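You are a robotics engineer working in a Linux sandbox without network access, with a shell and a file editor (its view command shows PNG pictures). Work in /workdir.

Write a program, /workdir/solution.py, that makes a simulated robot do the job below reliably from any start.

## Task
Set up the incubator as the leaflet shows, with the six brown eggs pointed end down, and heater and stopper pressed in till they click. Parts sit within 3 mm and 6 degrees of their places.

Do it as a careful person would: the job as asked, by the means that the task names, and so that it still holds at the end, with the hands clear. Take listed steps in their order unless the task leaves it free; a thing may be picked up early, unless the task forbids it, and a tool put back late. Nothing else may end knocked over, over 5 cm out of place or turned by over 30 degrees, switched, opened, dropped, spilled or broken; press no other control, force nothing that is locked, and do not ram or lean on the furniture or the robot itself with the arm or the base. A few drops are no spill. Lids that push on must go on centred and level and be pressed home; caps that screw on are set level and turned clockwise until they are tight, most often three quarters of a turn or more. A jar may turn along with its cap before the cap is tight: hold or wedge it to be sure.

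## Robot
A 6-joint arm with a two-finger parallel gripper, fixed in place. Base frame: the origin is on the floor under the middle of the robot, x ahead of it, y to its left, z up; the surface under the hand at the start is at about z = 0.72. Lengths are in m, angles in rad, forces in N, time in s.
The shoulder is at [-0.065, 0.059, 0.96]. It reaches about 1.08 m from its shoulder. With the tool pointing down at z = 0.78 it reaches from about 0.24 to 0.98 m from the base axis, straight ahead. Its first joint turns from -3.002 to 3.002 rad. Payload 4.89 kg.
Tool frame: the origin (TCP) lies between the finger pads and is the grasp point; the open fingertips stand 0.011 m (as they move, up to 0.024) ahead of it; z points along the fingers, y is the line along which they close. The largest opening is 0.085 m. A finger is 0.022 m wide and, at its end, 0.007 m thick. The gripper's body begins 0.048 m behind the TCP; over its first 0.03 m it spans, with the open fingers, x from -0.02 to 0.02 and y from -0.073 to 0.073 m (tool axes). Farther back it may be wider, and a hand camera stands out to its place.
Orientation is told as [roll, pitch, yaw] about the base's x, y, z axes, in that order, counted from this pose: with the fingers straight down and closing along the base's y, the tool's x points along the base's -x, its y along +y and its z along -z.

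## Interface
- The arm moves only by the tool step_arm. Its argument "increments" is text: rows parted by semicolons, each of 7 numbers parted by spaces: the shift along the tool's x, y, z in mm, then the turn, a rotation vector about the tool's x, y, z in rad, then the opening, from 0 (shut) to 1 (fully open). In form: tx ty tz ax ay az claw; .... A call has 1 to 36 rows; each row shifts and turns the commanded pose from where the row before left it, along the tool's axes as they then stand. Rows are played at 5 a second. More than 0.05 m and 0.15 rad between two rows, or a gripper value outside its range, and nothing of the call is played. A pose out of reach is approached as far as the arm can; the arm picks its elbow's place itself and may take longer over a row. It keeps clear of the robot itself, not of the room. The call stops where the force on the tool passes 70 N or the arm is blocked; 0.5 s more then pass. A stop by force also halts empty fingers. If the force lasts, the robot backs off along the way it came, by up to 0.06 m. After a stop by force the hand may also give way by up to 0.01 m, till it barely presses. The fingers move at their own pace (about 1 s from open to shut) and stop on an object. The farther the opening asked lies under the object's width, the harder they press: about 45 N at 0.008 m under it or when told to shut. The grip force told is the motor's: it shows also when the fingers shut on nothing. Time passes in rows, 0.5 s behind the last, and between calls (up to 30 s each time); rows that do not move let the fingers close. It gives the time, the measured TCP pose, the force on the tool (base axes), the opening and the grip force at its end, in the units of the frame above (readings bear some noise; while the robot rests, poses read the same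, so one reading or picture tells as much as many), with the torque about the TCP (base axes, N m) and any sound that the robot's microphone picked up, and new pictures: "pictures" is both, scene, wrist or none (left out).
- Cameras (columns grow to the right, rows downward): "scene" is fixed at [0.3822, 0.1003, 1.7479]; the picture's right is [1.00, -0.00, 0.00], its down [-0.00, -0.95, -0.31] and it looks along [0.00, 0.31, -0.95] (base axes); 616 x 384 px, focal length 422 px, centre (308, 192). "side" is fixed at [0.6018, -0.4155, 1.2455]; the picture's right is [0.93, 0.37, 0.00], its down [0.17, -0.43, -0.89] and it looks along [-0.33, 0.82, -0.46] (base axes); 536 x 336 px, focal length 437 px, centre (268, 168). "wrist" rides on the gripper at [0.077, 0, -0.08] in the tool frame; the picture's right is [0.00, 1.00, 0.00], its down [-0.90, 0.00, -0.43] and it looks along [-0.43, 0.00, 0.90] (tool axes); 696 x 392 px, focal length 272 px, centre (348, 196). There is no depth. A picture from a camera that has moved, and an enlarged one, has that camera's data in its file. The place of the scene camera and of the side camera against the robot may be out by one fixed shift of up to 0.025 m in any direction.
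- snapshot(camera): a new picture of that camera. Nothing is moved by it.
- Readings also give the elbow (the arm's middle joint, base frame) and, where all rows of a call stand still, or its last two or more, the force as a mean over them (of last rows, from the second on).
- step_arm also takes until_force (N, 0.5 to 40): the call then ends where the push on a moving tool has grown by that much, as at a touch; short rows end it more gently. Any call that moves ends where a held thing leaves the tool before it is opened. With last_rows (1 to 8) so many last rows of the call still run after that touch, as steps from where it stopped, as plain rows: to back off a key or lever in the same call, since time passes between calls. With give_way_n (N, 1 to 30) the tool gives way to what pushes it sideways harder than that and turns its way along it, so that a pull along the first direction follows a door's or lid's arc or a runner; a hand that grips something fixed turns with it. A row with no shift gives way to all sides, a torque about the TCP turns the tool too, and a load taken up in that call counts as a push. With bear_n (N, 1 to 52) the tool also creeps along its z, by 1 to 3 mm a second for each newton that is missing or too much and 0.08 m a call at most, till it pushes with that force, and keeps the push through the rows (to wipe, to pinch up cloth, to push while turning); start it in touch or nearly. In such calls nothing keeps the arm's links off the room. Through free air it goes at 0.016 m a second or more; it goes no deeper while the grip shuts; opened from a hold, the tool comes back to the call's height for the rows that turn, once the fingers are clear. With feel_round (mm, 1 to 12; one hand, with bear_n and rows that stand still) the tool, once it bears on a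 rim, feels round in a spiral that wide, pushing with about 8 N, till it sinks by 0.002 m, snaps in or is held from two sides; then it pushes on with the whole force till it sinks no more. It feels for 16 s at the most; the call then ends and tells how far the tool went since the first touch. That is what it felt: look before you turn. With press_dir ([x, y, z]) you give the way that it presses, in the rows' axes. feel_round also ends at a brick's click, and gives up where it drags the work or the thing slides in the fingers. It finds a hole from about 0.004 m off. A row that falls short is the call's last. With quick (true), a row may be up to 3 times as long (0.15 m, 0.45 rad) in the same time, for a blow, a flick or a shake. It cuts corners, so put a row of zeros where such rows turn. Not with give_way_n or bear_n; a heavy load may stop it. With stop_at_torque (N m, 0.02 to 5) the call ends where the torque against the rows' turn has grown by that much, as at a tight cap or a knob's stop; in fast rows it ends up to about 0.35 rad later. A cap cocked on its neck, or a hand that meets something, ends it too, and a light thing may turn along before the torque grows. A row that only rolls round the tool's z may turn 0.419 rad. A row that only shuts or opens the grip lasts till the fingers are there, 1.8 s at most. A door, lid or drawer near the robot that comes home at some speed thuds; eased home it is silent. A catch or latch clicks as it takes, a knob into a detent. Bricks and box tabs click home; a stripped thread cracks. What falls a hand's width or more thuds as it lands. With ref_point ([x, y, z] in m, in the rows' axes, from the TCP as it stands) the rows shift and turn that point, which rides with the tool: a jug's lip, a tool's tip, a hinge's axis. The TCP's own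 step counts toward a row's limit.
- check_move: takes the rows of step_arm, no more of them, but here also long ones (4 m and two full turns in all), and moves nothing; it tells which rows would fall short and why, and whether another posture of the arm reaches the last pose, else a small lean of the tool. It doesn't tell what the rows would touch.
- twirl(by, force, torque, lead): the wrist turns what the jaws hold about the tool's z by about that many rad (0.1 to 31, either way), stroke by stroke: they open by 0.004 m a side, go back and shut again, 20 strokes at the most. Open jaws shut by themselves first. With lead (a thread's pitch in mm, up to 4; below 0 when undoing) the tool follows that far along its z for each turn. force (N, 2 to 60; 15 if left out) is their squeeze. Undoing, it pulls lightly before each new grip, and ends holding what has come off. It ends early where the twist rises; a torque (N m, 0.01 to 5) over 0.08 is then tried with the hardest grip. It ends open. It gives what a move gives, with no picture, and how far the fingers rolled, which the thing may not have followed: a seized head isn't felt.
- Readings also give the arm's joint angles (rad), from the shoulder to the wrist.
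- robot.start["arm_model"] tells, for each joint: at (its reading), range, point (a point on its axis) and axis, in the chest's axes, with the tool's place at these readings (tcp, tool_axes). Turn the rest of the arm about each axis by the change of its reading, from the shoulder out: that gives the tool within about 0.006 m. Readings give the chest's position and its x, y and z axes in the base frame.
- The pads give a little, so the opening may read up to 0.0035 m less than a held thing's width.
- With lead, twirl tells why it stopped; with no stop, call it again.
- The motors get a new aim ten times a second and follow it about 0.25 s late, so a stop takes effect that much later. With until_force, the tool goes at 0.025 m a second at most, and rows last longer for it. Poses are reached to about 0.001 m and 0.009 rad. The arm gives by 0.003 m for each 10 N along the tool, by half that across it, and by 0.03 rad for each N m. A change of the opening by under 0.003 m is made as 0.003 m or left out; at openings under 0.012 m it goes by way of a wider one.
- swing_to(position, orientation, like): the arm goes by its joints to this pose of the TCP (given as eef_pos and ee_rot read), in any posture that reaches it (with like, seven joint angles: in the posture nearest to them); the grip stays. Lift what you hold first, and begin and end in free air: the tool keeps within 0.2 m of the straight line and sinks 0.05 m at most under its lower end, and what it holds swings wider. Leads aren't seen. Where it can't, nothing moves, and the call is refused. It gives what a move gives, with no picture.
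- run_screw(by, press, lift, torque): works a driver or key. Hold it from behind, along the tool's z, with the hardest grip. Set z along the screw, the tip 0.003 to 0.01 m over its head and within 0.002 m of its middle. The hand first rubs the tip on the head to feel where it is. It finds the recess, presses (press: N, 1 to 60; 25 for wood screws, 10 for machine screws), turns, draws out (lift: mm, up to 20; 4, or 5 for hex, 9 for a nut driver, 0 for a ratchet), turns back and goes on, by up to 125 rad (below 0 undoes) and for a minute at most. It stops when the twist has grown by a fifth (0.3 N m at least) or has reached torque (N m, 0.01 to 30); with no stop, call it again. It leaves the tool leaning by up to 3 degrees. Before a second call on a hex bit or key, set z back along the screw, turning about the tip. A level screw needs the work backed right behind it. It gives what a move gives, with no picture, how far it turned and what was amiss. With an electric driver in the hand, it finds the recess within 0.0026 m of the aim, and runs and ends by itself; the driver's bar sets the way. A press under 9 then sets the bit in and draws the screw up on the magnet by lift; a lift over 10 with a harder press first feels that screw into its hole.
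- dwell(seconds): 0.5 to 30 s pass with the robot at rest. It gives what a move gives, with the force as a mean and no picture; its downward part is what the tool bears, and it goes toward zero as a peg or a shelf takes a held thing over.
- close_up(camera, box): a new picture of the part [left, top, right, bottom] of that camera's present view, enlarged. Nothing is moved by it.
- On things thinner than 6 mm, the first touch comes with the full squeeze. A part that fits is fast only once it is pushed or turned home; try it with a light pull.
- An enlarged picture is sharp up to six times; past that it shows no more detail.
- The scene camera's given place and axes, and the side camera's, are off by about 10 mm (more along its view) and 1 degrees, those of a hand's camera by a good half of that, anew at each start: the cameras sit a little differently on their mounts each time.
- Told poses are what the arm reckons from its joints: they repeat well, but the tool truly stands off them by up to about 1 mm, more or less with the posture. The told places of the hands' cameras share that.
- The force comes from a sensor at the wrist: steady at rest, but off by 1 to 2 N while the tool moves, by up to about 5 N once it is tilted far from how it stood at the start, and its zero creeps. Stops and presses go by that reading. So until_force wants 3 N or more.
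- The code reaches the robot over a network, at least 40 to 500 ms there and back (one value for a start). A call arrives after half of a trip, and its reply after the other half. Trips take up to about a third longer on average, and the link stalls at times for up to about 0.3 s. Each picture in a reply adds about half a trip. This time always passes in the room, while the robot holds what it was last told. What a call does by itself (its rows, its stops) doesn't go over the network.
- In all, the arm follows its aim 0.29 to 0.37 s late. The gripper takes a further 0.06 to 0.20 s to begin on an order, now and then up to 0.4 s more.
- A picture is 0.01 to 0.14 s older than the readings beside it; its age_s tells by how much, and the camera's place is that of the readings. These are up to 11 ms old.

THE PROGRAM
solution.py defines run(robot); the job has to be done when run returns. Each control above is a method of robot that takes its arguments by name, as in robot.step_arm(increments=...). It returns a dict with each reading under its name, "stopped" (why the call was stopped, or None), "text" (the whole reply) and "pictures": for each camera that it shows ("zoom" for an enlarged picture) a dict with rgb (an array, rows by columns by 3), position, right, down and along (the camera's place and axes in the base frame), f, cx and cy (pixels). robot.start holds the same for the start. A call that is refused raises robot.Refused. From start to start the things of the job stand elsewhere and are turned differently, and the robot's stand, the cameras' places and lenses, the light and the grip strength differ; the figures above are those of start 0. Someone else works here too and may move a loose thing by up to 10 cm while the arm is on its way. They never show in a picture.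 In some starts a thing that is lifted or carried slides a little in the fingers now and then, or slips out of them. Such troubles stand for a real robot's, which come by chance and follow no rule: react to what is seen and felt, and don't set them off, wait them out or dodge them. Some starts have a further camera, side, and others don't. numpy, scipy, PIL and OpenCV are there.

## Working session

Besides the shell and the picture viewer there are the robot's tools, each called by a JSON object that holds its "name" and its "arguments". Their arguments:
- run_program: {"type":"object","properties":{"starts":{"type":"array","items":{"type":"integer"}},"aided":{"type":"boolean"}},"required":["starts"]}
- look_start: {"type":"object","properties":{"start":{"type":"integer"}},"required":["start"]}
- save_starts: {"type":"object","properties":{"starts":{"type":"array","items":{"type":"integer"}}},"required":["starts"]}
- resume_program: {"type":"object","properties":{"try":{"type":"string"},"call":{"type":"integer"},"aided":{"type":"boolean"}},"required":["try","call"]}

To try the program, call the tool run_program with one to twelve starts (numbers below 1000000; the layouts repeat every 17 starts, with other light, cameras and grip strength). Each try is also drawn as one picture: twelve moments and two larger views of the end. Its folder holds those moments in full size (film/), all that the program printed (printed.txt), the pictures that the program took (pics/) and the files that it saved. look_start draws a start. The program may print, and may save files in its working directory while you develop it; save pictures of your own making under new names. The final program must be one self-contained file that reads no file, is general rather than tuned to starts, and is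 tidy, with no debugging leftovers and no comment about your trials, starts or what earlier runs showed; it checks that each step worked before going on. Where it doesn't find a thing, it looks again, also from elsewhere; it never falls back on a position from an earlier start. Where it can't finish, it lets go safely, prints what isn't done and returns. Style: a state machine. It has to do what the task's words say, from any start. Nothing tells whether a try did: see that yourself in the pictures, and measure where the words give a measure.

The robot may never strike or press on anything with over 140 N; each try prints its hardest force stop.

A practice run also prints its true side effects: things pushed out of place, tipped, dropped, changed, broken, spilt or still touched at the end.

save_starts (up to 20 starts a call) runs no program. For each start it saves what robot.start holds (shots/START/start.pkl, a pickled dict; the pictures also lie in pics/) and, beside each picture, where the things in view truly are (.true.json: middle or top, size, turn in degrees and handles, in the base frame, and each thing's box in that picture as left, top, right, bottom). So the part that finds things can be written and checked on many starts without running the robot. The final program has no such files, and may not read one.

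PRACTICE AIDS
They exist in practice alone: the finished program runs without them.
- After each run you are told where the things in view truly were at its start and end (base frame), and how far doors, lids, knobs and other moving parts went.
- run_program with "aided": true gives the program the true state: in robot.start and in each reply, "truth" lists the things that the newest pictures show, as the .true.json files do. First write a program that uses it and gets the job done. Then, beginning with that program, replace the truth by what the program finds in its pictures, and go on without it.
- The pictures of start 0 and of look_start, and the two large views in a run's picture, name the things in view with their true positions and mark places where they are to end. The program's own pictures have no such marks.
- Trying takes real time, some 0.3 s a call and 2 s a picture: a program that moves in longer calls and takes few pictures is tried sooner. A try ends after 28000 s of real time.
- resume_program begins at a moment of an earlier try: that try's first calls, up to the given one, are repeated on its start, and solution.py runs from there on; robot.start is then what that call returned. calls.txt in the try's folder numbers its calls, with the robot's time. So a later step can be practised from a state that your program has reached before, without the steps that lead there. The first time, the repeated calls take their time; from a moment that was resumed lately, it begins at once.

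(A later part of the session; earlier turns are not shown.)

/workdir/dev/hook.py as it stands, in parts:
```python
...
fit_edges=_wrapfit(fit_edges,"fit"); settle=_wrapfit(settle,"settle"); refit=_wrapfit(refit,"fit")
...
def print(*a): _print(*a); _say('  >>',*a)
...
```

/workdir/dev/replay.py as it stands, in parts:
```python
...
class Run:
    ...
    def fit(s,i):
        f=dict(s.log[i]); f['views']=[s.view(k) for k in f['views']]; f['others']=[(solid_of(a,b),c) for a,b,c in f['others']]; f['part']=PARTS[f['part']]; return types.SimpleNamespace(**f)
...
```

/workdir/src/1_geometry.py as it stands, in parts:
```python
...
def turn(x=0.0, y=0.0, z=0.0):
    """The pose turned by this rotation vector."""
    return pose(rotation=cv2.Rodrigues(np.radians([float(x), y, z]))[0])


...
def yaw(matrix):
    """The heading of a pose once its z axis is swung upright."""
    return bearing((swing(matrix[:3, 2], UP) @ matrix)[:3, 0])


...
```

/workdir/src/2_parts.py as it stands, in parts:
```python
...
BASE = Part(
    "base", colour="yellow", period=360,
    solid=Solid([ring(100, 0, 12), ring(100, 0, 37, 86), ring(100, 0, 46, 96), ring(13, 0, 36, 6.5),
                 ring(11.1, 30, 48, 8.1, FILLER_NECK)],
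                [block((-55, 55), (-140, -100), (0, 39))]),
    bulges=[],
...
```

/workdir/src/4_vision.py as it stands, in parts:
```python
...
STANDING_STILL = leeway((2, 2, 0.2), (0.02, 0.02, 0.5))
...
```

{"name": "run_program", "arguments": {"starts": [100,101,102,103,104,105,106,107,108,112,113,114], "aided": true}}

```text
start 100: the program ran to its end; ended at 673 s after 496 calls; force stops 0; side effects: none; picture: runs/029_start100/film.png
truly, at the start (base frame, m): incubator base middle [0.415, 0.554, 0.744], turned -45.0 degrees; blue water pot middle [0.217, 0.47, 0.73], turned -122.0 degrees; blue water pot middle [0.308, 0.434, 0.73], turned 37.0 degrees; stem thermometer middle [0.562, 0.649, 0.737], turned 48.0 degrees; brown egg middle [0.368, 0.337, 0.747], turned -22.0 degrees; brown egg middle [0.484, 0.408, 0.755], turned -45.0 degrees; clear dome middle [0.326, 0.783, 0.77], turned -45.0 degrees; brown egg middle [0.531, 0.361, 0.755], turned -45.0 degrees; brown egg middle [0.499, 0.2, 0.747], turned 166.0 degrees; white egg carrier middle [0.648, 0.45, 0.74], turned -40.0 degrees; brown egg middle [0.628, 0.266, 0.747], turned 6.0 degrees; black drive shaft middle [0.285, 0.586, 0.761], turned -45.0 degrees; brown egg middle [0.424, 0.281, 0.747], turned -84.0 degrees; yellow heater middle [0.185, 0.605, 0.742], turned -121.0 degrees; blue filler stopper middle [0.227, 0.653, 0.736], turned 20.0 degrees; incubator parts board middle [0.205, 0.627, 0.743], turned -45.0 degrees
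truly, at the end (base frame, m): incubator base middle [0.415, 0.554, 0.744], turned -45.0 degrees; blue water pot middle [0.395, 0.602, 0.742], turned -45.0 degrees; blue water pot middle [0.463, 0.533, 0.742], turned -45.0 degrees; stem thermometer middle [0.429, 0.568, 0.857], turned -44.0 degrees; brown egg middle [0.472, 0.525, 0.788], turned 23.0 degrees; brown egg middle [0.446, 0.626, 0.788], turned -88.0 degrees; clear dome middle [0.429, 0.568, 0.807], turned -63.0 degrees; brown egg middle [0.413, 0.51, 0.788], turned -60.0 degrees; brown egg middle [0.372, 0.554, 0.788], turned -159.0 degrees; white egg carrier middle [0.43, 0.568, 0.776], turned 14.0 degrees; brown egg middle [0.488, 0.583, 0.788], turned 54.0 degrees; black drive shaft middle [0.429, 0.568, 0.771], turned -45.0 degrees; brown egg middle [0.388, 0.611, 0.788], turned -23.0 degrees; yellow heater middle [0.429, 0.568, 0.863], turned -138.0 degrees; blue filler stopper middle [0.364, 0.46, 0.771], turned 2.0 degrees; incubator parts board middle [0.205, 0.627, 0.743], turned -45.0 degrees
the dome is not where it was
something has changed near the heater
no thermometer is to be seen
the incubator is set up
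TRUTH [('base', 0), ('pot', 0), ('pot', 0), ('thermometer', 0), ('egg', 0), ('egg', 0), ('dome', 0), ('egg', 0), ('egg', 0), ('carrier', 0), ('egg', 0), ('shaft', 0), ('egg', 0), ('heater', 0), ('stopper', 0), ('board', 0)]

start 101: the program ran to its end; ended at 735 s after 478 calls; force stops 0; side effects: none; picture: runs/029_start101/film.png
truly, at the start (base frame, m): incubator base middle [0.423, 0.484, 0.744], turned -45.0 degrees; blue water pot middle [0.266, 0.394, 0.73], turned 43.0 degrees; blue water pot middle [0.322, 0.34, 0.73], turned 42.0 degrees; stem thermometer middle [0.19, 0.448, 0.737], turned -174.0 degrees; brown egg middle [0.384, 0.25, 0.747], turned 39.0 degrees; brown egg middle [0.484, 0.337, 0.755], turned -45.0 degrees; clear dome middle [0.335, 0.706, 0.77], turned -50.0 degrees; brown egg middle [0.531, 0.291, 0.755], turned -45.0 degrees; brown egg middle [0.535, 0.103, 0.747], turned 38.0 degrees; white egg carrier middle [0.656, 0.389, 0.74], turned -61.0 degrees; brown egg middle [0.578, 0.244, 0.755], turned -45.0 degrees; black drive shaft middle [0.284, 0.517, 0.761], turned -48.0 degrees; brown egg middle [0.484, 0.244, 0.755], turned -45.0 degrees; yellow heater middle [0.133, 0.539, 0.739], turned 122.0 degrees; blue filler stopper middle [0.112, 0.602, 0.736], turned 11.0 degrees; wooden egg stand middle [0.508, 0.267, 0.732], turned -45.0 degrees
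truly, at the end (base frame, m): incubator base middle [0.423, 0.484, 0.744], turned -45.0 degrees; blue water pot middle [0.472, 0.464, 0.742], turned -45.0 degrees; blue water pot middle [0.403, 0.531, 0.742], turned -45.0 degrees; stem thermometer middle [0.438, 0.499, 0.857], turned -45.0 degrees; brown egg middle [0.422, 0.441, 0.788], turned 68.0 degrees; brown egg middle [0.38, 0.483, 0.788], turned 45.0 degrees; clear dome middle [0.438, 0.499, 0.807], turned -66.0 degrees; brown egg middle [0.495, 0.514, 0.788], turned 55.0 degrees; brown egg middle [0.453, 0.556, 0.788], turned 88.0 degrees; white egg carrier middle [0.438, 0.498, 0.776], turned -45.0 degrees; brown egg middle [0.48, 0.456, 0.788], turned -31.0 degrees; black drive shaft middle [0.437, 0.498, 0.771], turned -45.0 degrees; brown egg middle [0.395, 0.54, 0.788], turned -47.0 degrees; yellow heater middle [0.438, 0.499, 0.863], turned 97.0 degrees; blue filler stopper middle [0.372, 0.39, 0.771], turned -18.0 degrees; incubator parts board middle [0.207, 0.562, 0.743], turned -48.0 degrees
something has changed near the heater
the incubator is set up
TRUTH [('base', 0), ('pot', 0), ('pot', 0), ('thermometer', 0), ('egg', 0), ('egg', 0), ('dome', 0), ('egg', 0), ('egg', 0), ('carrier', 0), ('egg', 0), ('shaft', 0), ('egg', 0), ('heater', 0), ('stopper', 0), ('board', 0)]

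start 102: the program ran to its end; ended at 873 s after 540 calls; force stops 0; side effects: none; picture: runs/029_start102/film.png
truly, at the start (base frame, m): incubator base middle [0.38, 0.448, 0.744], turned -45.0 degrees; blue water pot middle [0.257, 0.331, 0.73], turned 158.0 degrees; blue water pot middle [0.469, 0.581, 0.73], turned -123.0 degrees; stem thermometer middle [0.159, 0.398, 0.737], turned 11.0 degrees; brown egg middle [0.34, 0.208, 0.747], turned 118.0 degrees; brown egg middle [0.449, 0.302, 0.755], turned -45.0 degrees; clear dome middle [0.283, 0.665, 0.77], turned -45.0 degrees; brown egg middle [0.496, 0.255, 0.755], turned -45.0 degrees; brown egg middle [0.519, 0.09, 0.747], turned 28.0 degrees; white egg carrier middle [0.604, 0.358, 0.74], turned -46.0 degrees; brown egg middle [0.542, 0.209, 0.755], turned -45.0 degrees; black drive shaft middle [0.25, 0.48, 0.761], turned -45.0 degrees; brown egg middle [0.449, 0.209, 0.755], turned -45.0 degrees; yellow heater middle [0.1, 0.493, 0.739], turned -11.0 degrees; blue filler stopper middle [0.318, 0.266, 0.73], turned -126.0 degrees; wooden egg stand middle [0.472, 0.232, 0.732], turned -45.0 degrees
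truly, at the end (base frame, m): incubator base middle [0.38, 0.448, 0.744], turned -45.0 degrees; blue water pot middle [0.428, 0.428, 0.742], turned 135.0 degrees; blue water pot middle [0.36, 0.496, 0.742], turned -45.0 degrees; stem thermometer middle [0.395, 0.462, 0.857], turned -45.0 degrees; brown egg middle [0.379, 0.404, 0.788], turned 147.0 degrees; brown egg middle [0.452, 0.477, 0.788], turned 26.0 degrees; clear dome middle [0.394, 0.462, 0.807], turned -54.0 degrees; brown egg middle [0.336, 0.446, 0.788], turned 53.0 degrees; brown egg middle [0.409, 0.52, 0.788], turned 94.0 degrees; white egg carrier middle [0.394, 0.462, 0.776], turned -45.0 degrees; brown egg middle [0.437, 0.42, 0.788], turned -33.0 degrees; black drive shaft middle [0.394, 0.462, 0.771], turned -45.0 degrees; brown egg middle [0.352, 0.504, 0.788], turned -15.0 degrees; yellow heater middle [0.394, 0.462, 0.863], turned -41.0 degrees; blue filler stopper middle [0.329, 0.354, 0.771], turned -101.0 degrees; incubator parts board middle [0.165, 0.527, 0.743], turned -45.0 degrees
something has changed near the thermometer
grasp: the fingers met something at the thermometer
grasp: the fingers met something at the thermometer
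review: a pose was out of reach
the incubator is set up
TRUTH [('base', 0), ('pot', 0), ('pot', 0), ('thermometer', 0), ('egg', 0), ('egg', 1), ('dome', 0), ('egg', 0), ('egg', 0), ('carrier', 0), ('egg', 0), ('shaft', 0), ('egg', 0), ('heater', 0), ('stopper', 0), ('board', 0)]

start 103: the program ran to its end; ended at 670 s after 469 calls; force stops 0; side effects: none; picture: runs/029_start103/film.png
truly, at the start (base frame, m): incubator base middle [0.556, 0.412, 0.744], turned -45.0 degrees; blue water pot middle [0.43, 0.293, 0.73], turned -177.0 degrees; blue water pot middle [0.496, 0.234, 0.73], turned -46.0 degrees; stem thermometer middle [0.305, 0.543, 0.743], turned -114.0 degrees; brown egg middle [0.512, 0.171, 0.747], turned -41.0 degrees; brown egg middle [0.626, 0.267, 0.755], turned -45.0 degrees; clear dome middle [0.464, 0.653, 0.77], turned 50.0 degrees; brown egg middle [0.672, 0.22, 0.755], turned -45.0 degrees; brown egg middle [0.652, 0.048, 0.747], turned -51.0 degrees; white egg carrier middle [0.802, 0.323, 0.74], turned -51.0 degrees; brown egg middle [0.747, 0.14, 0.747], turned 1.0 degrees; black drive shaft middle [0.426, 0.445, 0.761], turned -45.0 degrees; brown egg middle [0.572, 0.12, 0.74], turned -42.0 degrees; yellow heater middle [0.234, 0.48, 0.736], turned 115.0 degrees; blue filler stopper middle [0.338, 0.362, 0.73], turned 60.0 degrees; incubator parts board middle [0.346, 0.485, 0.743], turned -45.0 degrees
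truly, at the end (base frame, m): incubator base middle [0.557, 0.412, 0.744], turned -45.0 degrees; blue water pot middle [0.604, 0.392, 0.742], turned 135.0 degrees; blue water pot middle [0.537, 0.46, 0.742], turned -45.0 degrees; stem thermometer middle [0.569, 0.427, 0.857], turned -44.0 degrees; brown egg middle [0.629, 0.441, 0.788], turned -13.0 degrees; brown egg middle [0.587, 0.484, 0.788], turned -77.0 degrees; clear dome middle [0.569, 0.427, 0.807], turned 30.0 degrees; brown egg middle [0.554, 0.368, 0.788], turned -59.0 degrees; brown egg middle [0.529, 0.468, 0.788], turned 26.0 degrees; white egg carrier middle [0.571, 0.426, 0.776], turned -46.0 degrees; brown egg middle [0.613, 0.383, 0.788], turned 78.0 degrees; black drive shaft middle [0.571, 0.426, 0.771], turned -45.0 degrees; brown egg middle [0.512, 0.411, 0.788], turned 117.0 degrees; yellow heater middle [0.569, 0.427, 0.863], turned 88.0 degrees; blue filler stopper middle [0.506, 0.319, 0.771], turned 69.0 degrees; incubator parts board middle [0.346, 0.485, 0.743], turned -45.0 degrees
the incubator is set up
TRUTH [('base', 0), ('pot', 0), ('pot', 0), ('thermometer', 0), ('egg', 0), ('egg', 0), ('dome', 0), ('egg', 0), ('egg', 0), ('carrier', 0), ('egg', 1), ('shaft', 0), ('egg', 0), ('heater', 0), ('stopper', 0), ('board', 0)]

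start 104: the program ran to its end; ended at 818 s after 458 calls; force stops 0; side effects: none; picture: runs/029_start104/film.png
truly, at the start (base frame, m): incubator base middle [0.45, 0.377, 0.744], turned -45.0 degrees; blue water pot middle [0.3, 0.291, 0.73], turned 45.0 degrees; blue water pot middle [0.356, 0.243, 0.73], turned 55.0 degrees; stem thermometer middle [0.168, 0.421, 0.737], turned -47.0 degrees; brown egg middle [0.473, 0.185, 0.755], turned -45.0 degrees; brown egg middle [0.52, 0.231, 0.755], turned -45.0 degrees; clear dome middle [0.347, 0.579, 0.77], turned -45.0 degrees; brown egg middle [0.566, 0.185, 0.755], turned -45.0 degrees; brown egg middle [0.584, 0.043, 0.747], turned 109.0 degrees; white egg carrier middle [0.698, 0.252, 0.74], turned -42.0 degrees; brown egg middle [0.613, 0.138, 0.755], turned -45.0 degrees; black drive shaft middle [0.32, 0.409, 0.761], turned -45.0 degrees; brown egg middle [0.451, 0.106, 0.747], turned 148.0 degrees; yellow heater middle [0.162, 0.541, 0.74], turned -146.0 degrees; blue filler stopper middle [0.051, 0.502, 0.73], turned -43.0 degrees; wooden egg stand middle [0.543, 0.161, 0.732], turned -45.0 degrees
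truly, at the end (base frame, m): incubator base middle [0.45, 0.377, 0.744], turned -45.0 degrees; blue water pot middle [0.498, 0.357, 0.742], turned -45.0 degrees; blue water pot middle [0.43, 0.424, 0.742], turned -45.0 degrees; stem thermometer middle [0.463, 0.391, 0.857], turned -45.0 degrees; brown egg middle [0.508, 0.35, 0.788], turned -8.0 degrees; brown egg middle [0.478, 0.449, 0.788], turned -75.0 degrees; clear dome middle [0.464, 0.391, 0.807], turned -74.0 degrees; brown egg middle [0.451, 0.333, 0.788], turned -58.0 degrees; brown egg middle [0.407, 0.374, 0.788], turned -172.0 degrees; white egg carrier middle [0.465, 0.391, 0.776], turned 17.0 degrees; brown egg middle [0.421, 0.432, 0.788], turned 32.0 degrees; black drive shaft middle [0.465, 0.391, 0.771], turned -45.0 degrees; brown egg middle [0.522, 0.408, 0.788], turned -179.0 degrees; yellow heater middle [0.464, 0.391, 0.863], turned 158.0 degrees; blue filler stopper middle [0.4, 0.284, 0.771], turned -80.0 degrees; incubator parts board middle [0.24, 0.45, 0.743], turned -45.0 degrees
the incubator is set up
TRUTH [('base', 0), ('pot', 0), ('pot', 0), ('thermometer', 0), ('egg', 0), ('egg', 0), ('dome', 0), ('egg', 0), ('egg', 0), ('carrier', 0), ('egg', 0), ('shaft', 0), ('egg', 0), ('heater', 0), ('stopper', 0), ('board', 0)]

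start 105: the program ran to its end; ended at 1349 s after 674 calls; force stops 0; side effects: none; picture: runs/029_start105/film.png
truly, at the start (base frame, m): incubator base middle [0.438, 0.432, 0.744], turned -45.0 degrees; blue water pot middle [0.247, 0.371, 0.73], turned -124.0 degrees; blue water pot middle [0.376, 0.25, 0.73], turned -47.0 degrees; stem thermometer middle [0.206, 0.553, 0.743], turned -130.0 degrees; brown egg middle [0.482, 0.255, 0.755], turned -45.0 degrees; brown egg middle [0.528, 0.302, 0.755], turned -45.0 degrees; clear dome middle [0.348, 0.666, 0.77], turned -47.0 degrees; brown egg middle [0.575, 0.256, 0.755], turned -45.0 degrees; brown egg middle [0.551, 0.092, 0.747], turned 45.0 degrees; white egg carrier middle [0.68, 0.358, 0.74], turned -33.0 degrees; brown egg middle [0.622, 0.209, 0.755], turned -45.0 degrees; black drive shaft middle [0.32, 0.48, 0.761], turned -45.0 degrees; brown egg middle [0.529, 0.209, 0.755], turned -45.0 degrees; yellow heater middle [0.095, 0.505, 0.736], turned 63.0 degrees; blue filler stopper middle [0.235, 0.455, 0.736], turned -159.0 degrees; wooden egg stand middle [0.552, 0.232, 0.732], turned -45.0 degrees
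truly, at the end (base frame, m): incubator base middle [0.438, 0.432, 0.744], turned -45.0 degrees; blue water pot middle [0.486, 0.413, 0.742], turned 135.0 degrees; blue water pot middle [0.418, 0.48, 0.742], turned -45.0 degrees; stem thermometer middle [0.452, 0.445, 0.857], turned 136.0 degrees; brown egg middle [0.437, 0.389, 0.788], turned -72.0 degrees; brown egg middle [0.494, 0.404, 0.788], turned 29.0 degrees; clear dome middle [0.452, 0.445, 0.807], turned -73.0 degrees; brown egg middle [0.468, 0.504, 0.788], turned -74.0 degrees; brown egg middle [0.51, 0.462, 0.788], turned 58.0 degrees; white egg carrier middle [0.452, 0.446, 0.776], turned 15.0 degrees; brown egg middle [0.394, 0.431, 0.788], turned -20.0 degrees; black drive shaft middle [0.452, 0.446, 0.771], turned -45.0 degrees; brown egg middle [0.41, 0.489, 0.788], turned 29.0 degrees; yellow heater middle [0.452, 0.445, 0.863], turned 27.0 degrees; blue filler stopper middle [0.551, 0.5, 0.731], turned -147.0 degrees; wooden egg stand middle [0.552, 0.231, 0.732], turned -45.0 degrees
the water pot has slid 5 mm in the fingers
the water pot is not where it was
grasp: the part has slipped out of the fingers
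the stopper does not seem to sit well
the stopper is not where it was
found no way to take the stopper
found no way to take the stopper
found no way to take the stopper
found no way to take the stopper
found no way to take the stopper
found no way to take the stopper
found no way to take the stopper
found no way to take the stopper
found no way to take the stopper
found no way to take the stopper
giving up: too many tries at stopper 1
not done: stopper
TRUTH [('base', 0), ('pot', 0), ('pot', 0), ('thermometer', 0), ('egg', 1), ('egg', 0), ('dome', 0), ('egg', 0), ('egg', 0), ('carrier', 0), ('egg', 2), ('shaft', 0), ('egg', 0), ('heater', 0), ('stopper', 90), ('stand', 0)]

start 106: the program ran to its end; ended at 737 s after 439 calls; force stops 0; side effects: hatch brown egg2 on the floor; picture: runs/029_start106/film.png
truly, at the start (base frame, m): incubator base middle [0.521, 0.448, 0.744], turned -45.0 degrees; blue water pot middle [0.348, 0.35, 0.73], turned 47.0 degrees; blue water pot middle [0.432, 0.302, 0.73], turned -50.0 degrees; stem thermometer middle [0.289, 0.503, 0.743], turned -143.0 degrees; brown egg middle [0.501, 0.182, 0.747], turned -70.0 degrees; brown egg middle [0.59, 0.302, 0.755], turned -45.0 degrees; clear dome middle [0.412, 0.655, 0.77], turned -45.0 degrees; brown egg middle [0.637, 0.255, 0.755], turned -45.0 degrees; brown egg middle [0.636, 0.091, 0.747], turned 49.0 degrees; white egg carrier middle [0.739, 0.357, 0.74], turned -45.0 degrees; brown egg middle [0.789, 0.226, 0.747], turned -159.0 degrees; black drive shaft middle [0.391, 0.48, 0.761], turned -45.0 degrees; brown egg middle [0.573, 0.128, 0.747], turned -158.0 degrees; yellow heater middle [0.255, 0.588, 0.742], turned 90.0 degrees; blue filler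 stopper middle [0.193, 0.511, 0.73], turned 24.0 degrees; wooden egg stand middle [0.614, 0.232, 0.732], turned -45.0 degrees
truly, at the end (base frame, m): incubator base middle [0.521, 0.448, 0.744], turned -45.0 degrees; blue water pot middle [0.569, 0.428, 0.742], turned -45.0 degrees; blue water pot middle [0.501, 0.495, 0.742], turned -45.0 degrees; stem thermometer middle [0.291, 0.505, 0.743], turned -143.0 degrees; brown egg middle [0.593, 0.477, 0.788], turned -41.0 degrees; brown egg middle [0.715, -0.147, 0.02], turned -6.0 degrees; clear dome middle [0.412, 0.655, 0.77], turned -45.0 degrees; brown egg middle [0.52, 0.403, 0.788], turned -53.0 degrees; brown egg middle [0.492, 0.503, 0.788], turned 64.0 degrees; white egg carrier middle [0.535, 0.461, 0.776], turned -45.0 degrees; brown egg middle [0.477, 0.445, 0.788], turned -142.0 degrees; black drive shaft middle [0.535, 0.461, 0.771], turned -45.0 degrees; brown egg middle [0.579, 0.419, 0.788], turned 91.0 degrees; yellow heater middle [0.255, 0.588, 0.742], turned 90.0 degrees; blue filler stopper middle [0.193, 0.511, 0.73], turned 24.0 degrees; wooden egg stand middle [0.614, 0.231, 0.732], turned -45.0 degrees
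grasp: the part has slipped out of the fingers
carry: the part has slipped out of the fingers
no egg is to be seen
the egg is not where it was
the egg is not where it was
the egg is not where it was
no egg is to be seen
the egg is not where it was
no egg is to be seen
no egg is to be seen
no egg is to be seen
no egg is to be seen
no egg is to be seen
giving up: too many tries at egg 6
not done: egg, dome, heater, thermometer, stopper
TRUTH [('base', 0), ('pot', 0), ('pot', 0), ('thermometer', 90), ('egg', 0), ('egg', 81), ('dome', 0), ('egg', 1), ('egg', 0), ('carrier', 0), ('egg', 0), ('shaft', 1), ('egg', 0), ('heater', 0), ('stopper', 0), ('stand', 0)]

start 107: the program ran to its end; ended at 822 s after 524 calls; force stops 0; side effects: none; picture: runs/029_start107/film.png
truly, at the start (base frame, m): incubator base middle [0.556, 0.483, 0.744], turned -45.0 degrees; blue water pot middle [0.418, 0.378, 0.73], turned 43.0 degrees; blue water pot middle [0.482, 0.289, 0.73], turned 123.0 degrees; stem thermometer middle [0.352, 0.604, 0.743], turned -37.0 degrees; brown egg middle [0.533, 0.248, 0.747], turned -31.0 degrees; brown egg middle [0.626, 0.337, 0.755], turned -45.0 degrees; clear dome middle [0.459, 0.725, 0.77], turned -38.0 degrees; brown egg middle [0.672, 0.291, 0.755], turned -45.0 degrees; brown egg middle [0.69, 0.126, 0.747], turned 11.0 degrees; white egg carrier middle [0.82, 0.391, 0.74], turned -43.0 degrees; brown egg middle [0.783, 0.235, 0.747], turned -125.0 degrees; black drive shaft middle [0.426, 0.516, 0.761], turned -45.0 degrees; brown egg middle [0.626, 0.244, 0.755], turned -45.0 degrees; yellow heater middle [0.292, 0.511, 0.739], turned 119.0 degrees; blue filler stopper middle [0.208, 0.576, 0.73], turned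 98.0 degrees; incubator parts board middle [0.346, 0.556, 0.743], turned -45.0 degrees
truly, at the end (base frame, m): incubator base middle [0.556, 0.483, 0.744], turned -45.0 degrees; blue water pot middle [0.537, 0.531, 0.742], turned -45.0 degrees; blue water pot middle [0.604, 0.463, 0.742], turned 135.0 degrees; stem thermometer middle [0.572, 0.498, 0.857], turned -45.0 degrees; brown egg middle [0.528, 0.54, 0.788], turned 25.0 degrees; brown egg middle [0.555, 0.439, 0.788], turned -81.0 degrees; clear dome middle [0.571, 0.498, 0.807], turned -57.0 degrees; brown egg middle [0.586, 0.556, 0.788], turned -63.0 degrees; brown egg middle [0.512, 0.482, 0.788], turned 39.0 degrees; white egg carrier middle [0.57, 0.498, 0.776], turned -45.0 degrees; brown egg middle [0.628, 0.513, 0.788], turned -112.0 degrees; black drive shaft middle [0.571, 0.497, 0.771], turned -45.0 degrees; brown egg middle [0.613, 0.455, 0.788], turned -14.0 degrees; yellow heater middle [0.571, 0.498, 0.863], turned 108.0 degrees; blue filler stopper middle [0.506, 0.39, 0.771], turned 84.0 degrees; incubator parts board middle [0.346, 0.556, 0.743], turned -45.0 degrees
the thermometer does not seem to sit well
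found no way to take the thermometer
found no way to take the thermometer
the incubator is set up
TRUTH [('base', 0), ('pot', 0), ('pot', 0), ('thermometer', 0), ('egg', 0), ('egg', 0), ('dome', 0), ('egg', 0), ('egg', 0), ('carrier', 0), ('egg', 0), ('shaft', 0), ('egg', 0), ('heater', 0), ('stopper', 0), ('board', 0)]

start 108: the program ran to its end; ended at 835 s after 523 calls; force stops 0; side effects: none; picture: runs/029_start108/film.png
truly, at the start (base frame, m): incubator base middle [0.634, 0.481, 0.744], turned -45.0 degrees; blue water pot middle [0.489, 0.406, 0.73], turned -135.0 degrees; blue water pot middle [0.533, 0.332, 0.73], turned -61.0 degrees; stem thermometer middle [0.301, 0.563, 0.737], turned -119.0 degrees; brown egg middle [0.584, 0.273, 0.747], turned -110.0 degrees; brown egg middle [0.696, 0.337, 0.755], turned -45.0 degrees; clear dome middle [0.501, 0.713, 0.77], turned -44.0 degrees; brown egg middle [0.743, 0.291, 0.755], turned -45.0 degrees; brown egg middle [0.719, 0.11, 0.747], turned 118.0 degrees; white egg carrier middle [0.865, 0.427, 0.74], turned -46.0 degrees; brown egg middle [0.877, 0.232, 0.747], turned -48.0 degrees; black drive shaft middle [0.497, 0.516, 0.761], turned -45.0 degrees; brown egg middle [0.696, 0.244, 0.755], turned -45.0 degrees; yellow heater middle [0.371, 0.503, 0.739], turned 92.0 degrees; blue filler stopper middle [0.256, 0.62, 0.73], turned -121.0 degrees; incubator parts board middle [0.417, 0.556, 0.743], turned -45.0 degrees
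truly, at the end (base frame, m): incubator base middle [0.634, 0.481, 0.744], turned -45.0 degrees; blue water pot middle [0.614, 0.528, 0.742], turned 135.0 degrees; blue water pot middle [0.682, 0.461, 0.742], turned -45.0 degrees; stem thermometer middle [0.648, 0.495, 0.857], turned -45.0 degrees; brown egg middle [0.606, 0.537, 0.788], turned -43.0 degrees; brown egg middle [0.663, 0.553, 0.788], turned -76.0 degrees; clear dome middle [0.648, 0.495, 0.807], turned -70.0 degrees; brown egg middle [0.633, 0.437, 0.788], turned -58.0 degrees; brown egg middle [0.591, 0.479, 0.788], turned 146.0 degrees; white egg carrier middle [0.648, 0.495, 0.776], turned -44.0 degrees; brown egg middle [0.706, 0.512, 0.788], turned -29.0 degrees; black drive shaft middle [0.649, 0.495, 0.771], turned -45.0 degrees; brown egg middle [0.691, 0.453, 0.788], turned -16.0 degrees; yellow heater middle [0.648, 0.495, 0.863], turned 80.0 degrees; blue filler stopper middle [0.584, 0.387, 0.771], turned -141.0 degrees; incubator parts board middle [0.417, 0.556, 0.743], turned -45.0 degrees
grasp: the part has slipped out of the fingers
grasp: the part has slipped out of the fingers
the incubator is set up
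TRUTH [('base', 0), ('pot', 0), ('pot', 0), ('thermometer', 0), ('egg', 0), ('egg', 0), ('dome', 0), ('egg', 0), ('egg', 0), ('carrier', 0), ('egg', 0), ('shaft', 0), ('egg', 1), ('heater', 0), ('stopper', 0), ('board', 0)]

start 112: the program ran to its end; ended at 798 s after 472 calls; force stops 0; side effects: none; picture: runs/029_start112/film.png
truly, at the start (base frame, m): incubator base middle [0.459, 0.45, 0.744], turned -45.0 degrees; blue water pot middle [0.303, 0.336, 0.73], turned 39.0 degrees; blue water pot middle [0.398, 0.274, 0.73], turned -53.0 degrees; stem thermometer middle [0.151, 0.482, 0.737], turned 18.0 degrees; brown egg middle [0.473, 0.255, 0.755], turned -45.0 degrees; brown egg middle [0.52, 0.302, 0.755], turned -45.0 degrees; clear dome middle [0.364, 0.669, 0.77], turned -40.0 degrees; brown egg middle [0.566, 0.255, 0.755], turned -45.0 degrees; brown egg middle [0.59, 0.104, 0.747], turned -136.0 degrees; white egg carrier middle [0.656, 0.354, 0.74], turned -41.0 degrees; brown egg middle [0.648, 0.156, 0.747], turned 87.0 degrees; black drive shaft middle [0.32, 0.48, 0.761], turned -45.0 degrees; brown egg middle [0.438, 0.162, 0.747], turned 12.0 degrees; yellow heater middle [0.192, 0.622, 0.742], turned 71.0 degrees; blue filler stopper middle [0.274, 0.441, 0.736], turned -45.0 degrees; wooden egg stand middle [0.543, 0.232, 0.732], turned -45.0 degrees
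truly, at the end (base frame, m): incubator base middle [0.459, 0.45, 0.744], turned -45.0 degrees; blue water pot middle [0.508, 0.431, 0.742], turned -45.0 degrees; blue water pot middle [0.44, 0.499, 0.742], turned -45.0 degrees; stem thermometer middle [0.474, 0.464, 0.857], turned -45.0 degrees; brown egg middle [0.432, 0.507, 0.788], turned -65.0 degrees; brown egg middle [0.532, 0.479, 0.788], turned 46.0 degrees; clear dome middle [0.474, 0.464, 0.807], turned -73.0 degrees; brown egg middle [0.415, 0.449, 0.788], turned 56.0 degrees; brown egg middle [0.515, 0.421, 0.788], turned -88.0 degrees; white egg carrier middle [0.473, 0.464, 0.776], turned -46.0 degrees; brown egg middle [0.49, 0.522, 0.788], turned 151.0 degrees; black drive shaft middle [0.474, 0.465, 0.771], turned -45.0 degrees; brown egg middle [0.457, 0.407, 0.788], turned 39.0 degrees; yellow heater middle [0.474, 0.464, 0.863], turned 26.0 degrees; blue filler stopper middle [0.409, 0.357, 0.771], turned -41.0 degrees; incubator parts board middle [0.24, 0.52, 0.743], turned -45.0 degrees
the dome is not where it was
the incubator is set up
TRUTH [('base', 0), ('pot', 0), ('pot', 0), ('thermometer', 0), ('egg', 0), ('egg', 0), ('dome', 0), ('egg', 0), ('egg', 0), ('carrier', 0), ('egg', 0), ('shaft', 0), ('egg', 0), ('heater', 0), ('stopper', 0), ('board', 0)]

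start 113: the program ran to its end; ended at 629 s after 474 calls; force stops 0; side effects: none; picture: runs/029_start113/film.png
truly, at the start (base frame, m): incubator base middle [0.486, 0.412, 0.744], turned -45.0 degrees; blue water pot middle [0.567, 0.56, 0.73], turned 54.0 degrees; blue water pot middle [0.371, 0.278, 0.73], turned 40.0 degrees; stem thermometer middle [0.269, 0.346, 0.737], turned 176.0 degrees; brown egg middle [0.454, 0.165, 0.747], turned 60.0 degrees; brown egg middle [0.555, 0.267, 0.755], turned -45.0 degrees; clear dome middle [0.393, 0.624, 0.77], turned -50.0 degrees; brown egg middle [0.602, 0.22, 0.755], turned -45.0 degrees; brown egg middle [0.585, 0.059, 0.747], turned -25.0 degrees; white egg carrier middle [0.715, 0.322, 0.74], turned -46.0 degrees; brown egg middle [0.73, 0.155, 0.747], turned 128.0 degrees; black drive shaft middle [0.356, 0.445, 0.761], turned -45.0 degrees; brown egg middle [0.555, 0.173, 0.755], turned -45.0 degrees; yellow heater middle [0.238, 0.465, 0.742], turned 41.0 degrees; blue filler stopper middle [0.131, 0.476, 0.73], turned 7.0 degrees; wooden egg stand middle [0.578, 0.197, 0.732], turned -45.0 degrees
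truly, at the end (base frame, m): incubator base middle [0.486, 0.412, 0.744], turned -45.0 degrees; blue water pot middle [0.466, 0.46, 0.742], turned -45.0 degrees; blue water pot middle [0.534, 0.392, 0.742], turned -45.0 degrees; stem thermometer middle [0.5, 0.425, 0.857], turned -45.0 degrees; brown egg middle [0.443, 0.409, 0.788], turned 81.0 degrees; brown egg middle [0.515, 0.484, 0.788], turned -72.0 degrees; clear dome middle [0.5, 0.426, 0.807], turned -79.0 degrees; brown egg middle [0.486, 0.368, 0.788], turned -67.0 degrees; brown egg middle [0.457, 0.468, 0.788], turned 29.0 degrees; white egg carrier middle [0.5, 0.426, 0.776], turned -44.0 degrees; brown egg middle [0.558, 0.442, 0.788], turned 152.0 degrees; black drive shaft middle [0.5, 0.426, 0.771], turned -45.0 degrees; brown egg middle [0.543, 0.384, 0.788], turned 2.0 degrees; yellow heater middle [0.5, 0.426, 0.863], turned 16.0 degrees; blue filler stopper middle [0.435, 0.319, 0.771], turned -8.0 degrees; incubator parts board middle [0.276, 0.485, 0.743], turned -45.0 degrees
the thermometer does not seem to sit well
the incubator is set up
TRUTH [('base', 0), ('pot', 0), ('pot', 0), ('thermometer', 0), ('egg', 0), ('egg', 0), ('dome', 0), ('egg', 0), ('egg', 0), ('carrier', 0), ('egg', 0), ('shaft', 0), ('egg', 1), ('heater', 0), ('stopper', 0), ('board', 0)]

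start 114: the program ran to its end; ended at 618 s after 441 calls; force stops 0; side effects: none; picture: runs/029_start114/film.png
truly, at the start (base frame, m): incubator base middle [0.38, 0.448, 0.744], turned -45.0 degrees; blue water pot middle [0.255, 0.33, 0.73], turned -22.0 degrees; blue water pot middle [0.331, 0.212, 0.73], turned -119.0 degrees; stem thermometer middle [0.094, 0.52, 0.737], turned -58.0 degrees; brown egg middle [0.402, 0.255, 0.755], turned -45.0 degrees; brown egg middle [0.449, 0.302, 0.755], turned -45.0 degrees; clear dome middle [0.277, 0.68, 0.77], turned -44.0 degrees; brown egg middle [0.496, 0.255, 0.755], turned -45.0 degrees; brown egg middle [0.518, 0.084, 0.747], turned 126.0 degrees; white egg carrier middle [0.581, 0.36, 0.74], turned -41.0 degrees; brown egg middle [0.542, 0.209, 0.755], turned -45.0 degrees; black drive shaft middle [0.238, 0.512, 0.761], turned -39.0 degrees; brown egg middle [0.423, 0.122, 0.747], turned 65.0 degrees; yellow heater middle [0.128, 0.601, 0.742], turned 141.0 degrees; blue filler stopper middle [0.097, 0.45, 0.73], turned 25.0 degrees; wooden egg stand middle [0.472, 0.232, 0.732], turned -45.0 degrees
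truly, at the end (base frame, m): incubator base middle [0.38, 0.448, 0.744], turned -45.0 degrees; blue water pot middle [0.36, 0.496, 0.742], turned 135.0 degrees; blue water pot middle [0.428, 0.428, 0.742], turned 135.0 degrees; stem thermometer middle [0.393, 0.463, 0.857], turned -44.0 degrees; brown egg middle [0.35, 0.504, 0.788], turned -59.0 degrees; brown egg middle [0.451, 0.479, 0.788], turned 31.0 degrees; clear dome middle [0.394, 0.463, 0.807], turned -61.0 degrees; brown egg middle [0.336, 0.446, 0.788], turned 58.0 degrees; brown egg middle [0.408, 0.521, 0.788], turned -177.0 degrees; white egg carrier middle [0.394, 0.463, 0.776], turned -44.0 degrees; brown egg middle [0.437, 0.421, 0.788], turned -30.0 degrees; black drive shaft middle [0.394, 0.462, 0.771], turned -44.0 degrees; brown egg middle [0.379, 0.405, 0.788], turned 98.0 degrees; yellow heater middle [0.394, 0.463, 0.863], turned 112.0 degrees; blue filler stopper middle [0.329, 0.354, 0.771], turned 12.0 degrees; incubator parts board middle [0.154, 0.544, 0.743], turned -39.0 degrees
review: a pose was out of reach
the incubator is set up
TRUTH [('base', 0), ('pot', 0), ('pot', 0), ('thermometer', 0), ('egg', 0), ('egg', 0), ('dome', 0), ('egg', 0), ('egg', 0), ('carrier', 0), ('egg', 0), ('shaft', 0), ('egg', 0), ('heater', 0), ('stopper', 0), ('board', 0)]
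```

```bash
cd /workdir; awk '/^INSPECT.*thermometer/{p=1} p' runs/029_start105/log.txt | grep -v "fit#.* base " | head -75 | cut -c1-190
```

```text
INSPECT call438 t661 thermometer w85.1/0 
   fit#279 thermometer sup 0.97 seen 0.80 at [204.21 550.42 741.91] moved [0.77 0.26 0.96] tilt 90.0 turned [-0.   -0.   -0.21]
   fit#280 thermometer sup 0.97 seen 0.84 at [204.16 550.5  742.08] moved [-0.06  0.08  0.18] tilt 90.0 turned [-0.   -0.    0.03]
GRASP call445 t672 thermometer w85.1/0 lean50 o48 g34/4
   call448 t680 {'until_force': 10} pos [150.7 595.9 791.6] F [-0.3, 0.9, -2.9] w48.3/0 
   fit#281 thermometer sup 0.95 seen 0.84 at [204.17 550.45 742.16] moved [ 0.02 -0.05  0.08] tilt 90.0 turned [-0. -0.  0.]
   fit#282 thermometer sup 0.88 seen 0.83 at [204.19 550.4  742.49] moved [ 0.02 -0.05  0.33] tilt 90.0 turned [0. 0. 0.]
   call450 t684 {'until_force': 5} pos [173.4 576.5 756.2] F [-0.6, 1.4, -2.6] w48.3/0 
CARRY call454 t690 thermometer w33.1/30 
INSERT call456 t695 thermometer w33.1/30 
   load#283 [1.00 [ 0.49 -0.52  0.41] 0.0] [1.00 [ 0.64 -0.52  0.28] 0.1] slide 0.8
   fit#285 heater sup 0.84 seen 0.88 at [451.19 446.71 863.03] moved [-0.03  0.52 -0.05] tilt 0.0 turned [-0.   -0.    0.01]
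   call459 t698 {'until_force': 6} pos [438.9 438.2 960.3] F [-0.2, 0.8, -2.0] w33.1/30 
   call461 t705 {'until_force': 6} pos [438.5 438.4 904. ] F [-0.2, 1.0, -1.7] w33.1/30 
VERIFY call463 t709 thermometer w42.6/0 
   fit#287 heater sup 0.98 seen 0.88 at [450.97 445.69 863.14] moved [-0.23 -1.02  0.11] tilt 0.0 turned [ 0. -0. -0.]
   fit#288 thermometer sup 0.97 seen 0.54 at [451.43 445.52 857.15] moved [ 0.47 -0.18  0.41] tilt 0.0 turned [ 0.   -0.    2.88]
   sits thermometer True [-0.31 -0.39  0.41] tilt 0.0 twist 0.0
   dial 28.7126395919866
TURN_DIAL call467 t712 thermometer w85.1/0 
   dial 28.7126395919866
   call469 t718 {'until_force': 5} pos [451.4 444.9 905.6] F [0.0, 0.5, 1.3] w46.4/0 
VERIFY call476 t728 thermometer w45.6/0 
   fit#290 heater sup 1.00 seen 0.88 at [451.23 445.6  863.27] moved [ 0.27 -0.09  0.13] tilt 0.0 turned [ 0. -0.  0.]
   fit#291 thermometer sup 0.99 seen 0.62 at [451.6  445.31 856.87] moved [ 0.36 -0.3  -0.  ] tilt 0.0 turned [-0.    0.    7.65]
   sits thermometer True [-0.39 -0.26 -0.  ] tilt 0.0 twist 0.0
   dial 0.21263959198660132
CHOOSE call480 t730 thermometer w85.1/0 
INSPECT call480 t730 stopper w85.1/0 
   fit#292 stopper sup 1.00 seen 1.00 at [234.55 455.17 735.86] moved [0.5  0.24 0.49] tilt 0.0 turned [-0.   0.  -0.1]
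   fit#293 stopper sup 1.00 seen 1.00 at [234.88 455.15 736.01] moved [ 1.61 -0.84  0.39] tilt 2.1 turned [ 51.51 -66.41 148.62]
GRASP call483 t733 stopper w85.1/0 lean-10 o36 g22/6
   fit#294 stopper sup 1.00 seen 1.00 at [234.58 455.3  736.04] moved [0.03 0.13 0.18] tilt 0.0 turned [-0.    0.   -1.15]
   fit#295 stopper sup 1.00 seen 1.00 at [234.62 455.43 736.05] moved [0.04 0.14 0.01] tilt 0.0 turned [-0.    0.    2.01]
   call487 t741 {'until_force': 5} pos [236.4 457.8 760.7] F [0.6, 0.4, 1.1] w36.5/0 
CARRY call490 t746 stopper w22.0/30 
   call493 t753 {'until_force': 10} pos [516.7 556.6 836.4] F [0.4, 0.6, 1.2] w22.0/30 
INSERT call493 t753 stopper w22.0/30 
   load#296 [0.97 [-0.01  0.26  0.08] 0.0] [0.98 [-0.1   0.26  0.17] 0.8] slide 0.3
   call496 t755 {'until_force': 6} pos [516.3 556.5 806. ] F [0.3, 0.3, 1.0] w22.0/30 
   call499 t761 {'until_force': 6} pos [517.6 556.8 793. ] F [0.5, 0.3, 1.1] w22.0/30 
VERIFY call501 t764 stopper w30.4/0 
   fit#299 stopper sup 0.00 seen 1.00 at [515.21 554.58 770.3 ] moved [0. 0. 0.] tilt 0.0 turned [ 0.  0. -0.]
  >> the stopper does not seem to sit well
CHOOSE call505 t767 stopper w85.1/0 
INSPECT call505 t767 stopper w85.1/0 
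   fit#300 stopper sup 0.08 seen 0.95 at [514.53 546.27 769.48] moved [-1.   -8.26  0.11] tilt 0.0 turned [ 0.   -0.    0.02]
  >> the stopper is not where it was
SURVEY call508 t769 stopper w85.1/0 
CHOOSE call516 t782 stopper w85.1/0 
INSPECT call516 t782 stopper w85.1/0 
   fit#322 stopper sup 0.55 seen 1.00 at [550.56 500.43 755.81] moved [ 1.05  2.35 -0.41] tilt 0.0 turned [ 0.   -0.   -1.14]
   fit#323 stopper sup 0.65 seen 0.36 at [552.58 497.31 756.68] moved [ 2.78 -2.9   0.22] tilt 90.0 turned [-34.19 -26.61 160.43]
   fit#324 stopper sup 0.53 seen 1.00 at [549.86 500.64 755.73] moved [-1.   -0.63 -0.48] tilt 180.0 turned [-0.    0.    2.77]
   call523 t805 {'until_force': 10} pos [545.4 432.4 911.2] F [0.5, 0.7, 1.1] w85.1/0 
   fit#325 stopper sup 0.50 seen 0.06 at [550.61 501.39 756.24] moved [1.11 3.31 0.02] tilt 0.0 turned [-0.    0.   -0.73]
   fit#326 stopper sup 0.62 seen 0.14 at [554.55 492.62 750.18] moved [ 1.97 -4.69 -6.49] tilt 103.2 turned [  6.99 -11.25   2.73]
   fit#327 stopper sup 0.35 seen 0.25 at [552.04 501.02 751.23] moved [ 1.18 -0.25 -4.97] tilt 167.9 turned [-12.05  -0.26  -0.04]
   sits stopper False [-71.42  16.88 -20.11] tilt 103.2 twist 0.0
  >> found no way to take the stopper
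SURVEY call524 t805 stopper w85.1/0 
CHOOSE call532 t845 stopper w85.1/0 
INSPECT call532 t845 stopper w85.1/0 
   fit#339 stopper sup 0.62 seen 0.84 at [549.92 499.06 752.11] moved [-1.73 -0.99  4.54] tilt 10.3 turned [-4.66  9.15  2.46]
   fit#340 stopper sup 0.80 seen 0.16 at [558.   495.18 748.07] moved [ 3.46  2.55 -2.12] tilt 90.0 turned [  0.08   0.04 -89.91]
   fit#341 stopper sup 0.31 seen 0.44 at [552.22 497.11 748.41] moved [ 0.58 -2.93  0.84] tilt 180.0 turned [-0.    0.    0.75]
   call539 t860 {'until_force': 10} pos [549.6 431.3 902.9] F [0.5, 0.7, 1.0] w85.1/0 
   fit#342 stopper sup 0.63 seen 0.09 at [551.71 498.7  747.63] moved [ 0.07 -1.34  0.06] tilt 0.0 turned [ 0.   -0.    0.32]
   fit#343 stopper sup 0.78 seen 0.06 at [558.   495.17 748.07] moved [-0.   -0.01 -0.  ] tilt 90.0 turned [0.   0.   0.09]
   fit#344 stopper sup 0.35 seen 0.10 at [549.61 498.49 747.5 ] moved [-2.04 -1.56 -0.07] tilt 173.8 turned [-6.16  0.11  0.07]
   sits stopper False [-72.11  12.65 -22.23] tilt 90.0 twist 0.0
  >> found no way to take the stopper
SURVEY call540 t860 stopper w85.1/0 
CHOOSE call548 t902 stopper w85.1/0 
INSPECT call548 t902 stopper w85.1/0 
```

```bash
cd /workdir && grep -h -B7 ">>.*slipped" runs/029_*/log.txt | grep "^GRASP\|^CARRY\|call.*t[0-9]* {}\|slipped" | cut -c1-250
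```

```text
GRASP call244 t382 egg w85.1/0 lean0 o56 g41.6/12
   call252 t395 {} pos [481.7 253.9 795.5] F [0.8, 0.2, 0.5] w38.8/0 stopped in row 6: the held thing left the tool; the commanded pose is now the measured one
  >> grasp: the part has slipped out of the fingers
GRASP call193 t267 egg w84.7/0 lean0 o56 g41.6/12
   call201 t280 {} pos [572.8 127.4 790.8] F [0.0, 0.2, -0.3] w37.4/0 stopped in row 6: the held thing left the tool; the commanded pose is now the measured one
  >> grasp: the part has slipped out of the fingers
GRASP call310 t454 egg w85.1/0 lean0 o56 g41.6/12
CARRY call318 t468 egg w40.9/14 
   call320 t470 {} pos [565.5 436.6 883.3] F [0.1, 0.6, 0.1] w38.5/0 stopped in row 6: the held thing left the tool; the commanded pose is now the measured one
  >> carry: the part has slipped out of the fingers
GRASP call199 t315 egg w85.3/0 lean0 o56 g41.6/6
   call206 t328 {} pos [697.2 243.3 802.9] F [0.1, 0.1, -0.6] w37.7/0 stopped in row 6: the held thing left the tool; the commanded pose is now the measured one
  >> grasp: the part has slipped out of the fingers
GRASP call334 t523 dome w85.3/0 lean0 o66 g52.4/6.5
   call341 t535 {} pos [502.5 712.8 853.6] F [0.6, -0.1, -0.6] w44.5/0 stopped in row 6: the held thing left the tool; the commanded pose is now the measured one
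  >> grasp: the part has slipped out of the fingers
```

```bash
cd /workdir && cat > t.py <<'EOF'
exec(open('dev/replay.py').read())
for d in sorted(glob.glob('runs/029_*')):
    r=Run(d.split('/')[1]); out=[]
    cal=[f for f in r.log if f['state']=='calibrate']
    fb=[(round(f['support'],2)) for f in r.log if f['state']=='find_base']
    sv=[(round(f['support'],2),round(yaw(f['at']))) for f in r.log if f['state']=='survey' and f['part']=='base']
    i=max((k for k,f in enumerate(r.log) if f['state']=='calibrate'),key=lambda k:r.log[k]['support']); f=r.fit(i)
    print(d[5:],fb,'cal %.2f'%f.support,'flip %.2f'%fit_edges(BASE,f.at@turn(z=180),f.views,STANDING_STILL,2).support,[(float(a),b) for a,b in sv[:6]])
EOF
python3 t.py | sed 's/np.float64//g'; grep -h -B12 -A3 "thermometer does not seem" runs/029_start107/log.txt runs/029_start113/log.txt | cut -c1-170
```

```text
029_start100 [(0.91)] cal 0.95 flip 0.89 [(0.11, -121), (0.29, -45)]
029_start101 [(0.97)] cal 0.97 flip 0.91 []
029_start102 [(0.88)] cal 0.93 flip 0.88 [(0.12, -93), (0.3, -45), (0.12, 129), (0.3, -45), (0.11, 97), (0.29, -44)]
029_start103 [(0.94)] cal 0.95 flip 0.12 []
029_start104 [(0.96)] cal 0.97 flip 0.89 []
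029_start105 [(0.72), (0.82)] cal 0.87 flip 0.98 [(0.75, -45), (0.67, 135)]
029_start106 [(0.98)] cal 0.97 flip 0.90 []
029_start107 [(0.93)] cal 0.96 flip 0.53 []
029_start108 [(0.96)] cal 0.97 flip 0.89 []
029_start112 [(0.95)] cal 0.97 flip 0.91 []
029_start113 [(0.87)] cal 0.88 flip 0.16 []
029_start114 [(0.98)] cal 0.98 flip 0.91 []
   fit#198 stopper sup 1.00 seen 1.00 at [505.35 389.9  770.7 ] moved [ 0.22 -0.15  0.24] tilt 0.0 turned [ 0.   -0.   -0.12]
   sits stopper True [0.26 0.06 0.24] tilt 0.0 twist 0.0
REVIEW call468 t687 stopper w85.3/0 
   fit#199 base sup 0.93 seen 0.18 at [556.13 482.87 743.89] moved [-0.1  -0.43 -0.1 ] tilt 0.1 turned [-0.   -0.    0.65]
   fit#200 dome sup 0.95 seen 0.33 at [570.9  497.88 806.65] moved [ 0.51 -0.91 -0.36] tilt 0.0 turned [-0.    0.    1.08]
   sits dome True [ 0.04  0.71 -0.31] tilt 0.0 twist 0.0
   fit#201 heater sup 0.98 seen 0.30 at [570.72 497.82 863.05] moved [-0.33 -0.62 -0.54] tilt 0.0 turned [-0.   -0.    1.85]
   sits heater True [-0.04 -0.18  0.11] tilt 0.0 twist 0.0
   fit#202 thermometer sup 0.97 seen 0.05 at [567.2  500.58 857.5 ] moved [-4.18  2.49  0.53] tilt 3.7 turned [ 2.99  2.18 -1.53]
   sits thermometer False [-4.2  -1.53  0.85] tilt 3.7 twist 0.0
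   fit#203 stopper sup 0.95 seen 1.00 at [504.85 389.92 770.69] moved [-0.5   0.02 -0.01] tilt 0.0 turned [ 0.   -0.   -9.97]
   sits stopper True [-0.11 -0.28  0.23] tilt 0.0 twist 0.0
  >> the thermometer does not seem to sit well
CHOOSE call486 t697 stopper w85.3/0 
INSPECT call486 t697 thermometer w85.3/0 
   fit#204 thermometer sup 1.00 seen 0.51 at [571.37 498.34 848.4 ] moved [ 4.17 -2.24 -9.1 ] tilt 1.4 turned [-61.45 -42.96   0.91]
--
   fit#189 stopper sup 0.99 seen 1.00 at [434.73 319.02 770.26] moved [0.04 0.22 0.47] tilt 0.0 turned [ 0.   -0.   -0.71]
   sits stopper True [-0.13  0.18  0.47] tilt 0.0 twist 0.0
REVIEW call448 t606 stopper w85.1/0 
   fit#190 base sup 0.91 seen 0.19 at [485.46 412.35 743.42] moved [-0.21  0.2   0.12] tilt 0.1 turned [ 0.    0.   -0.61]
   fit#191 dome sup 0.88 seen 0.36 at [499.76 425.41 806.52] moved [-0.37  0.05  0.24] tilt 0.0 turned [-0.   -0.   -0.32]
   sits dome True [ 0.5  -0.64  0.23] tilt 0.0 twist 0.0
   fit#192 heater sup 0.97 seen 0.35 at [499.8  425.75 862.53] moved [ 0.19  0.2  -0.42] tilt 0.0 turned [0.   0.   5.56]
   sits heater True [-0.32  0.12 -0.28] tilt 0.0 twist 0.0
   fit#193 thermometer sup 0.95 seen 0.06 at [496.6  425.5  857.05] moved [-3.54  0.05  0.8 ] tilt 3.3 turned [-1.15  3.12  0.55]
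   sits thermometer False [-0.88 -3.09  0.91] tilt 3.3 twist 0.0
   fit#194 stopper sup 0.92 seen 1.00 at [434.8  318.91 770.6 ] moved [ 0.07 -0.11  0.34] tilt 0.0 turned [ 0.   -0.   -3.11]
   sits stopper True [0.   0.15 0.81] tilt 0.0 twist 0.0
  >> the thermometer does not seem to sit well
CHOOSE call466 t615 stopper w85.1/0 
INSPECT call466 t615 thermometer w85.1/0 
   fit#195 thermometer sup 0.99 seen 0.50 at [500.05 425.54 847.76] moved [ 3.46  0.04 -9.29] tilt 1.8 turned [ 26.03 -69.57   0.59]
```

```bash
cd /workdir && grep -A32 "thermometer does not seem" runs/029_start107/log.txt | grep thermo | cut -c1-150 | head -16; python3 dev/replay.py 029_start107 202 204
```

```text
  >> the thermometer does not seem to sit well
INSPECT call486 t697 thermometer w85.3/0 
   fit#204 thermometer sup 1.00 seen 0.51 at [571.37 498.34 848.4 ] moved [ 4.17 -2.24 -9.1 ] tilt 1.4 turned [-61.45 -42.96   0.91]
   fit#205 thermometer sup 0.61 seen 0.36 at [574.47 498.72 845.78] moved [ 3.1   0.38 -2.61] tilt 5.0 turned [-19.06 -77.51  -9.12]
   sits thermometer False [  1.22   3.66 -10.87] tilt 5.0 twist 0.0
  >> found no way to take the thermometer
SURVEY call493 t708 thermometer w85.3/0 
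CHOOSE call501 t751 thermometer w85.3/0 
INSPECT call501 t751 thermometer w85.3/0 
   fit#216 thermometer sup 0.94 seen 0.57 at [575.07 500.48 848.45] moved [0.6  1.76 2.67] tilt 6.2 turned [-27.15  64.35   2.1 ]
   fit#217 thermometer sup 0.51 seen 0.32 at [576.92 490.05 852.54] moved [  1.85 -10.43   4.09] tilt 17.7 turned [-50.67  56.83 -12.51]
   sits thermometer False [ 9.87  1.15 -4.11] tilt 17.7 twist 0.0
  >> found no way to take the thermometer
SURVEY call508 t764 thermometer w85.3/0 
CHOOSE call516 t806 thermometer w85.3/0 
INSPECT call516 t806 thermometer w85.3/0 
```

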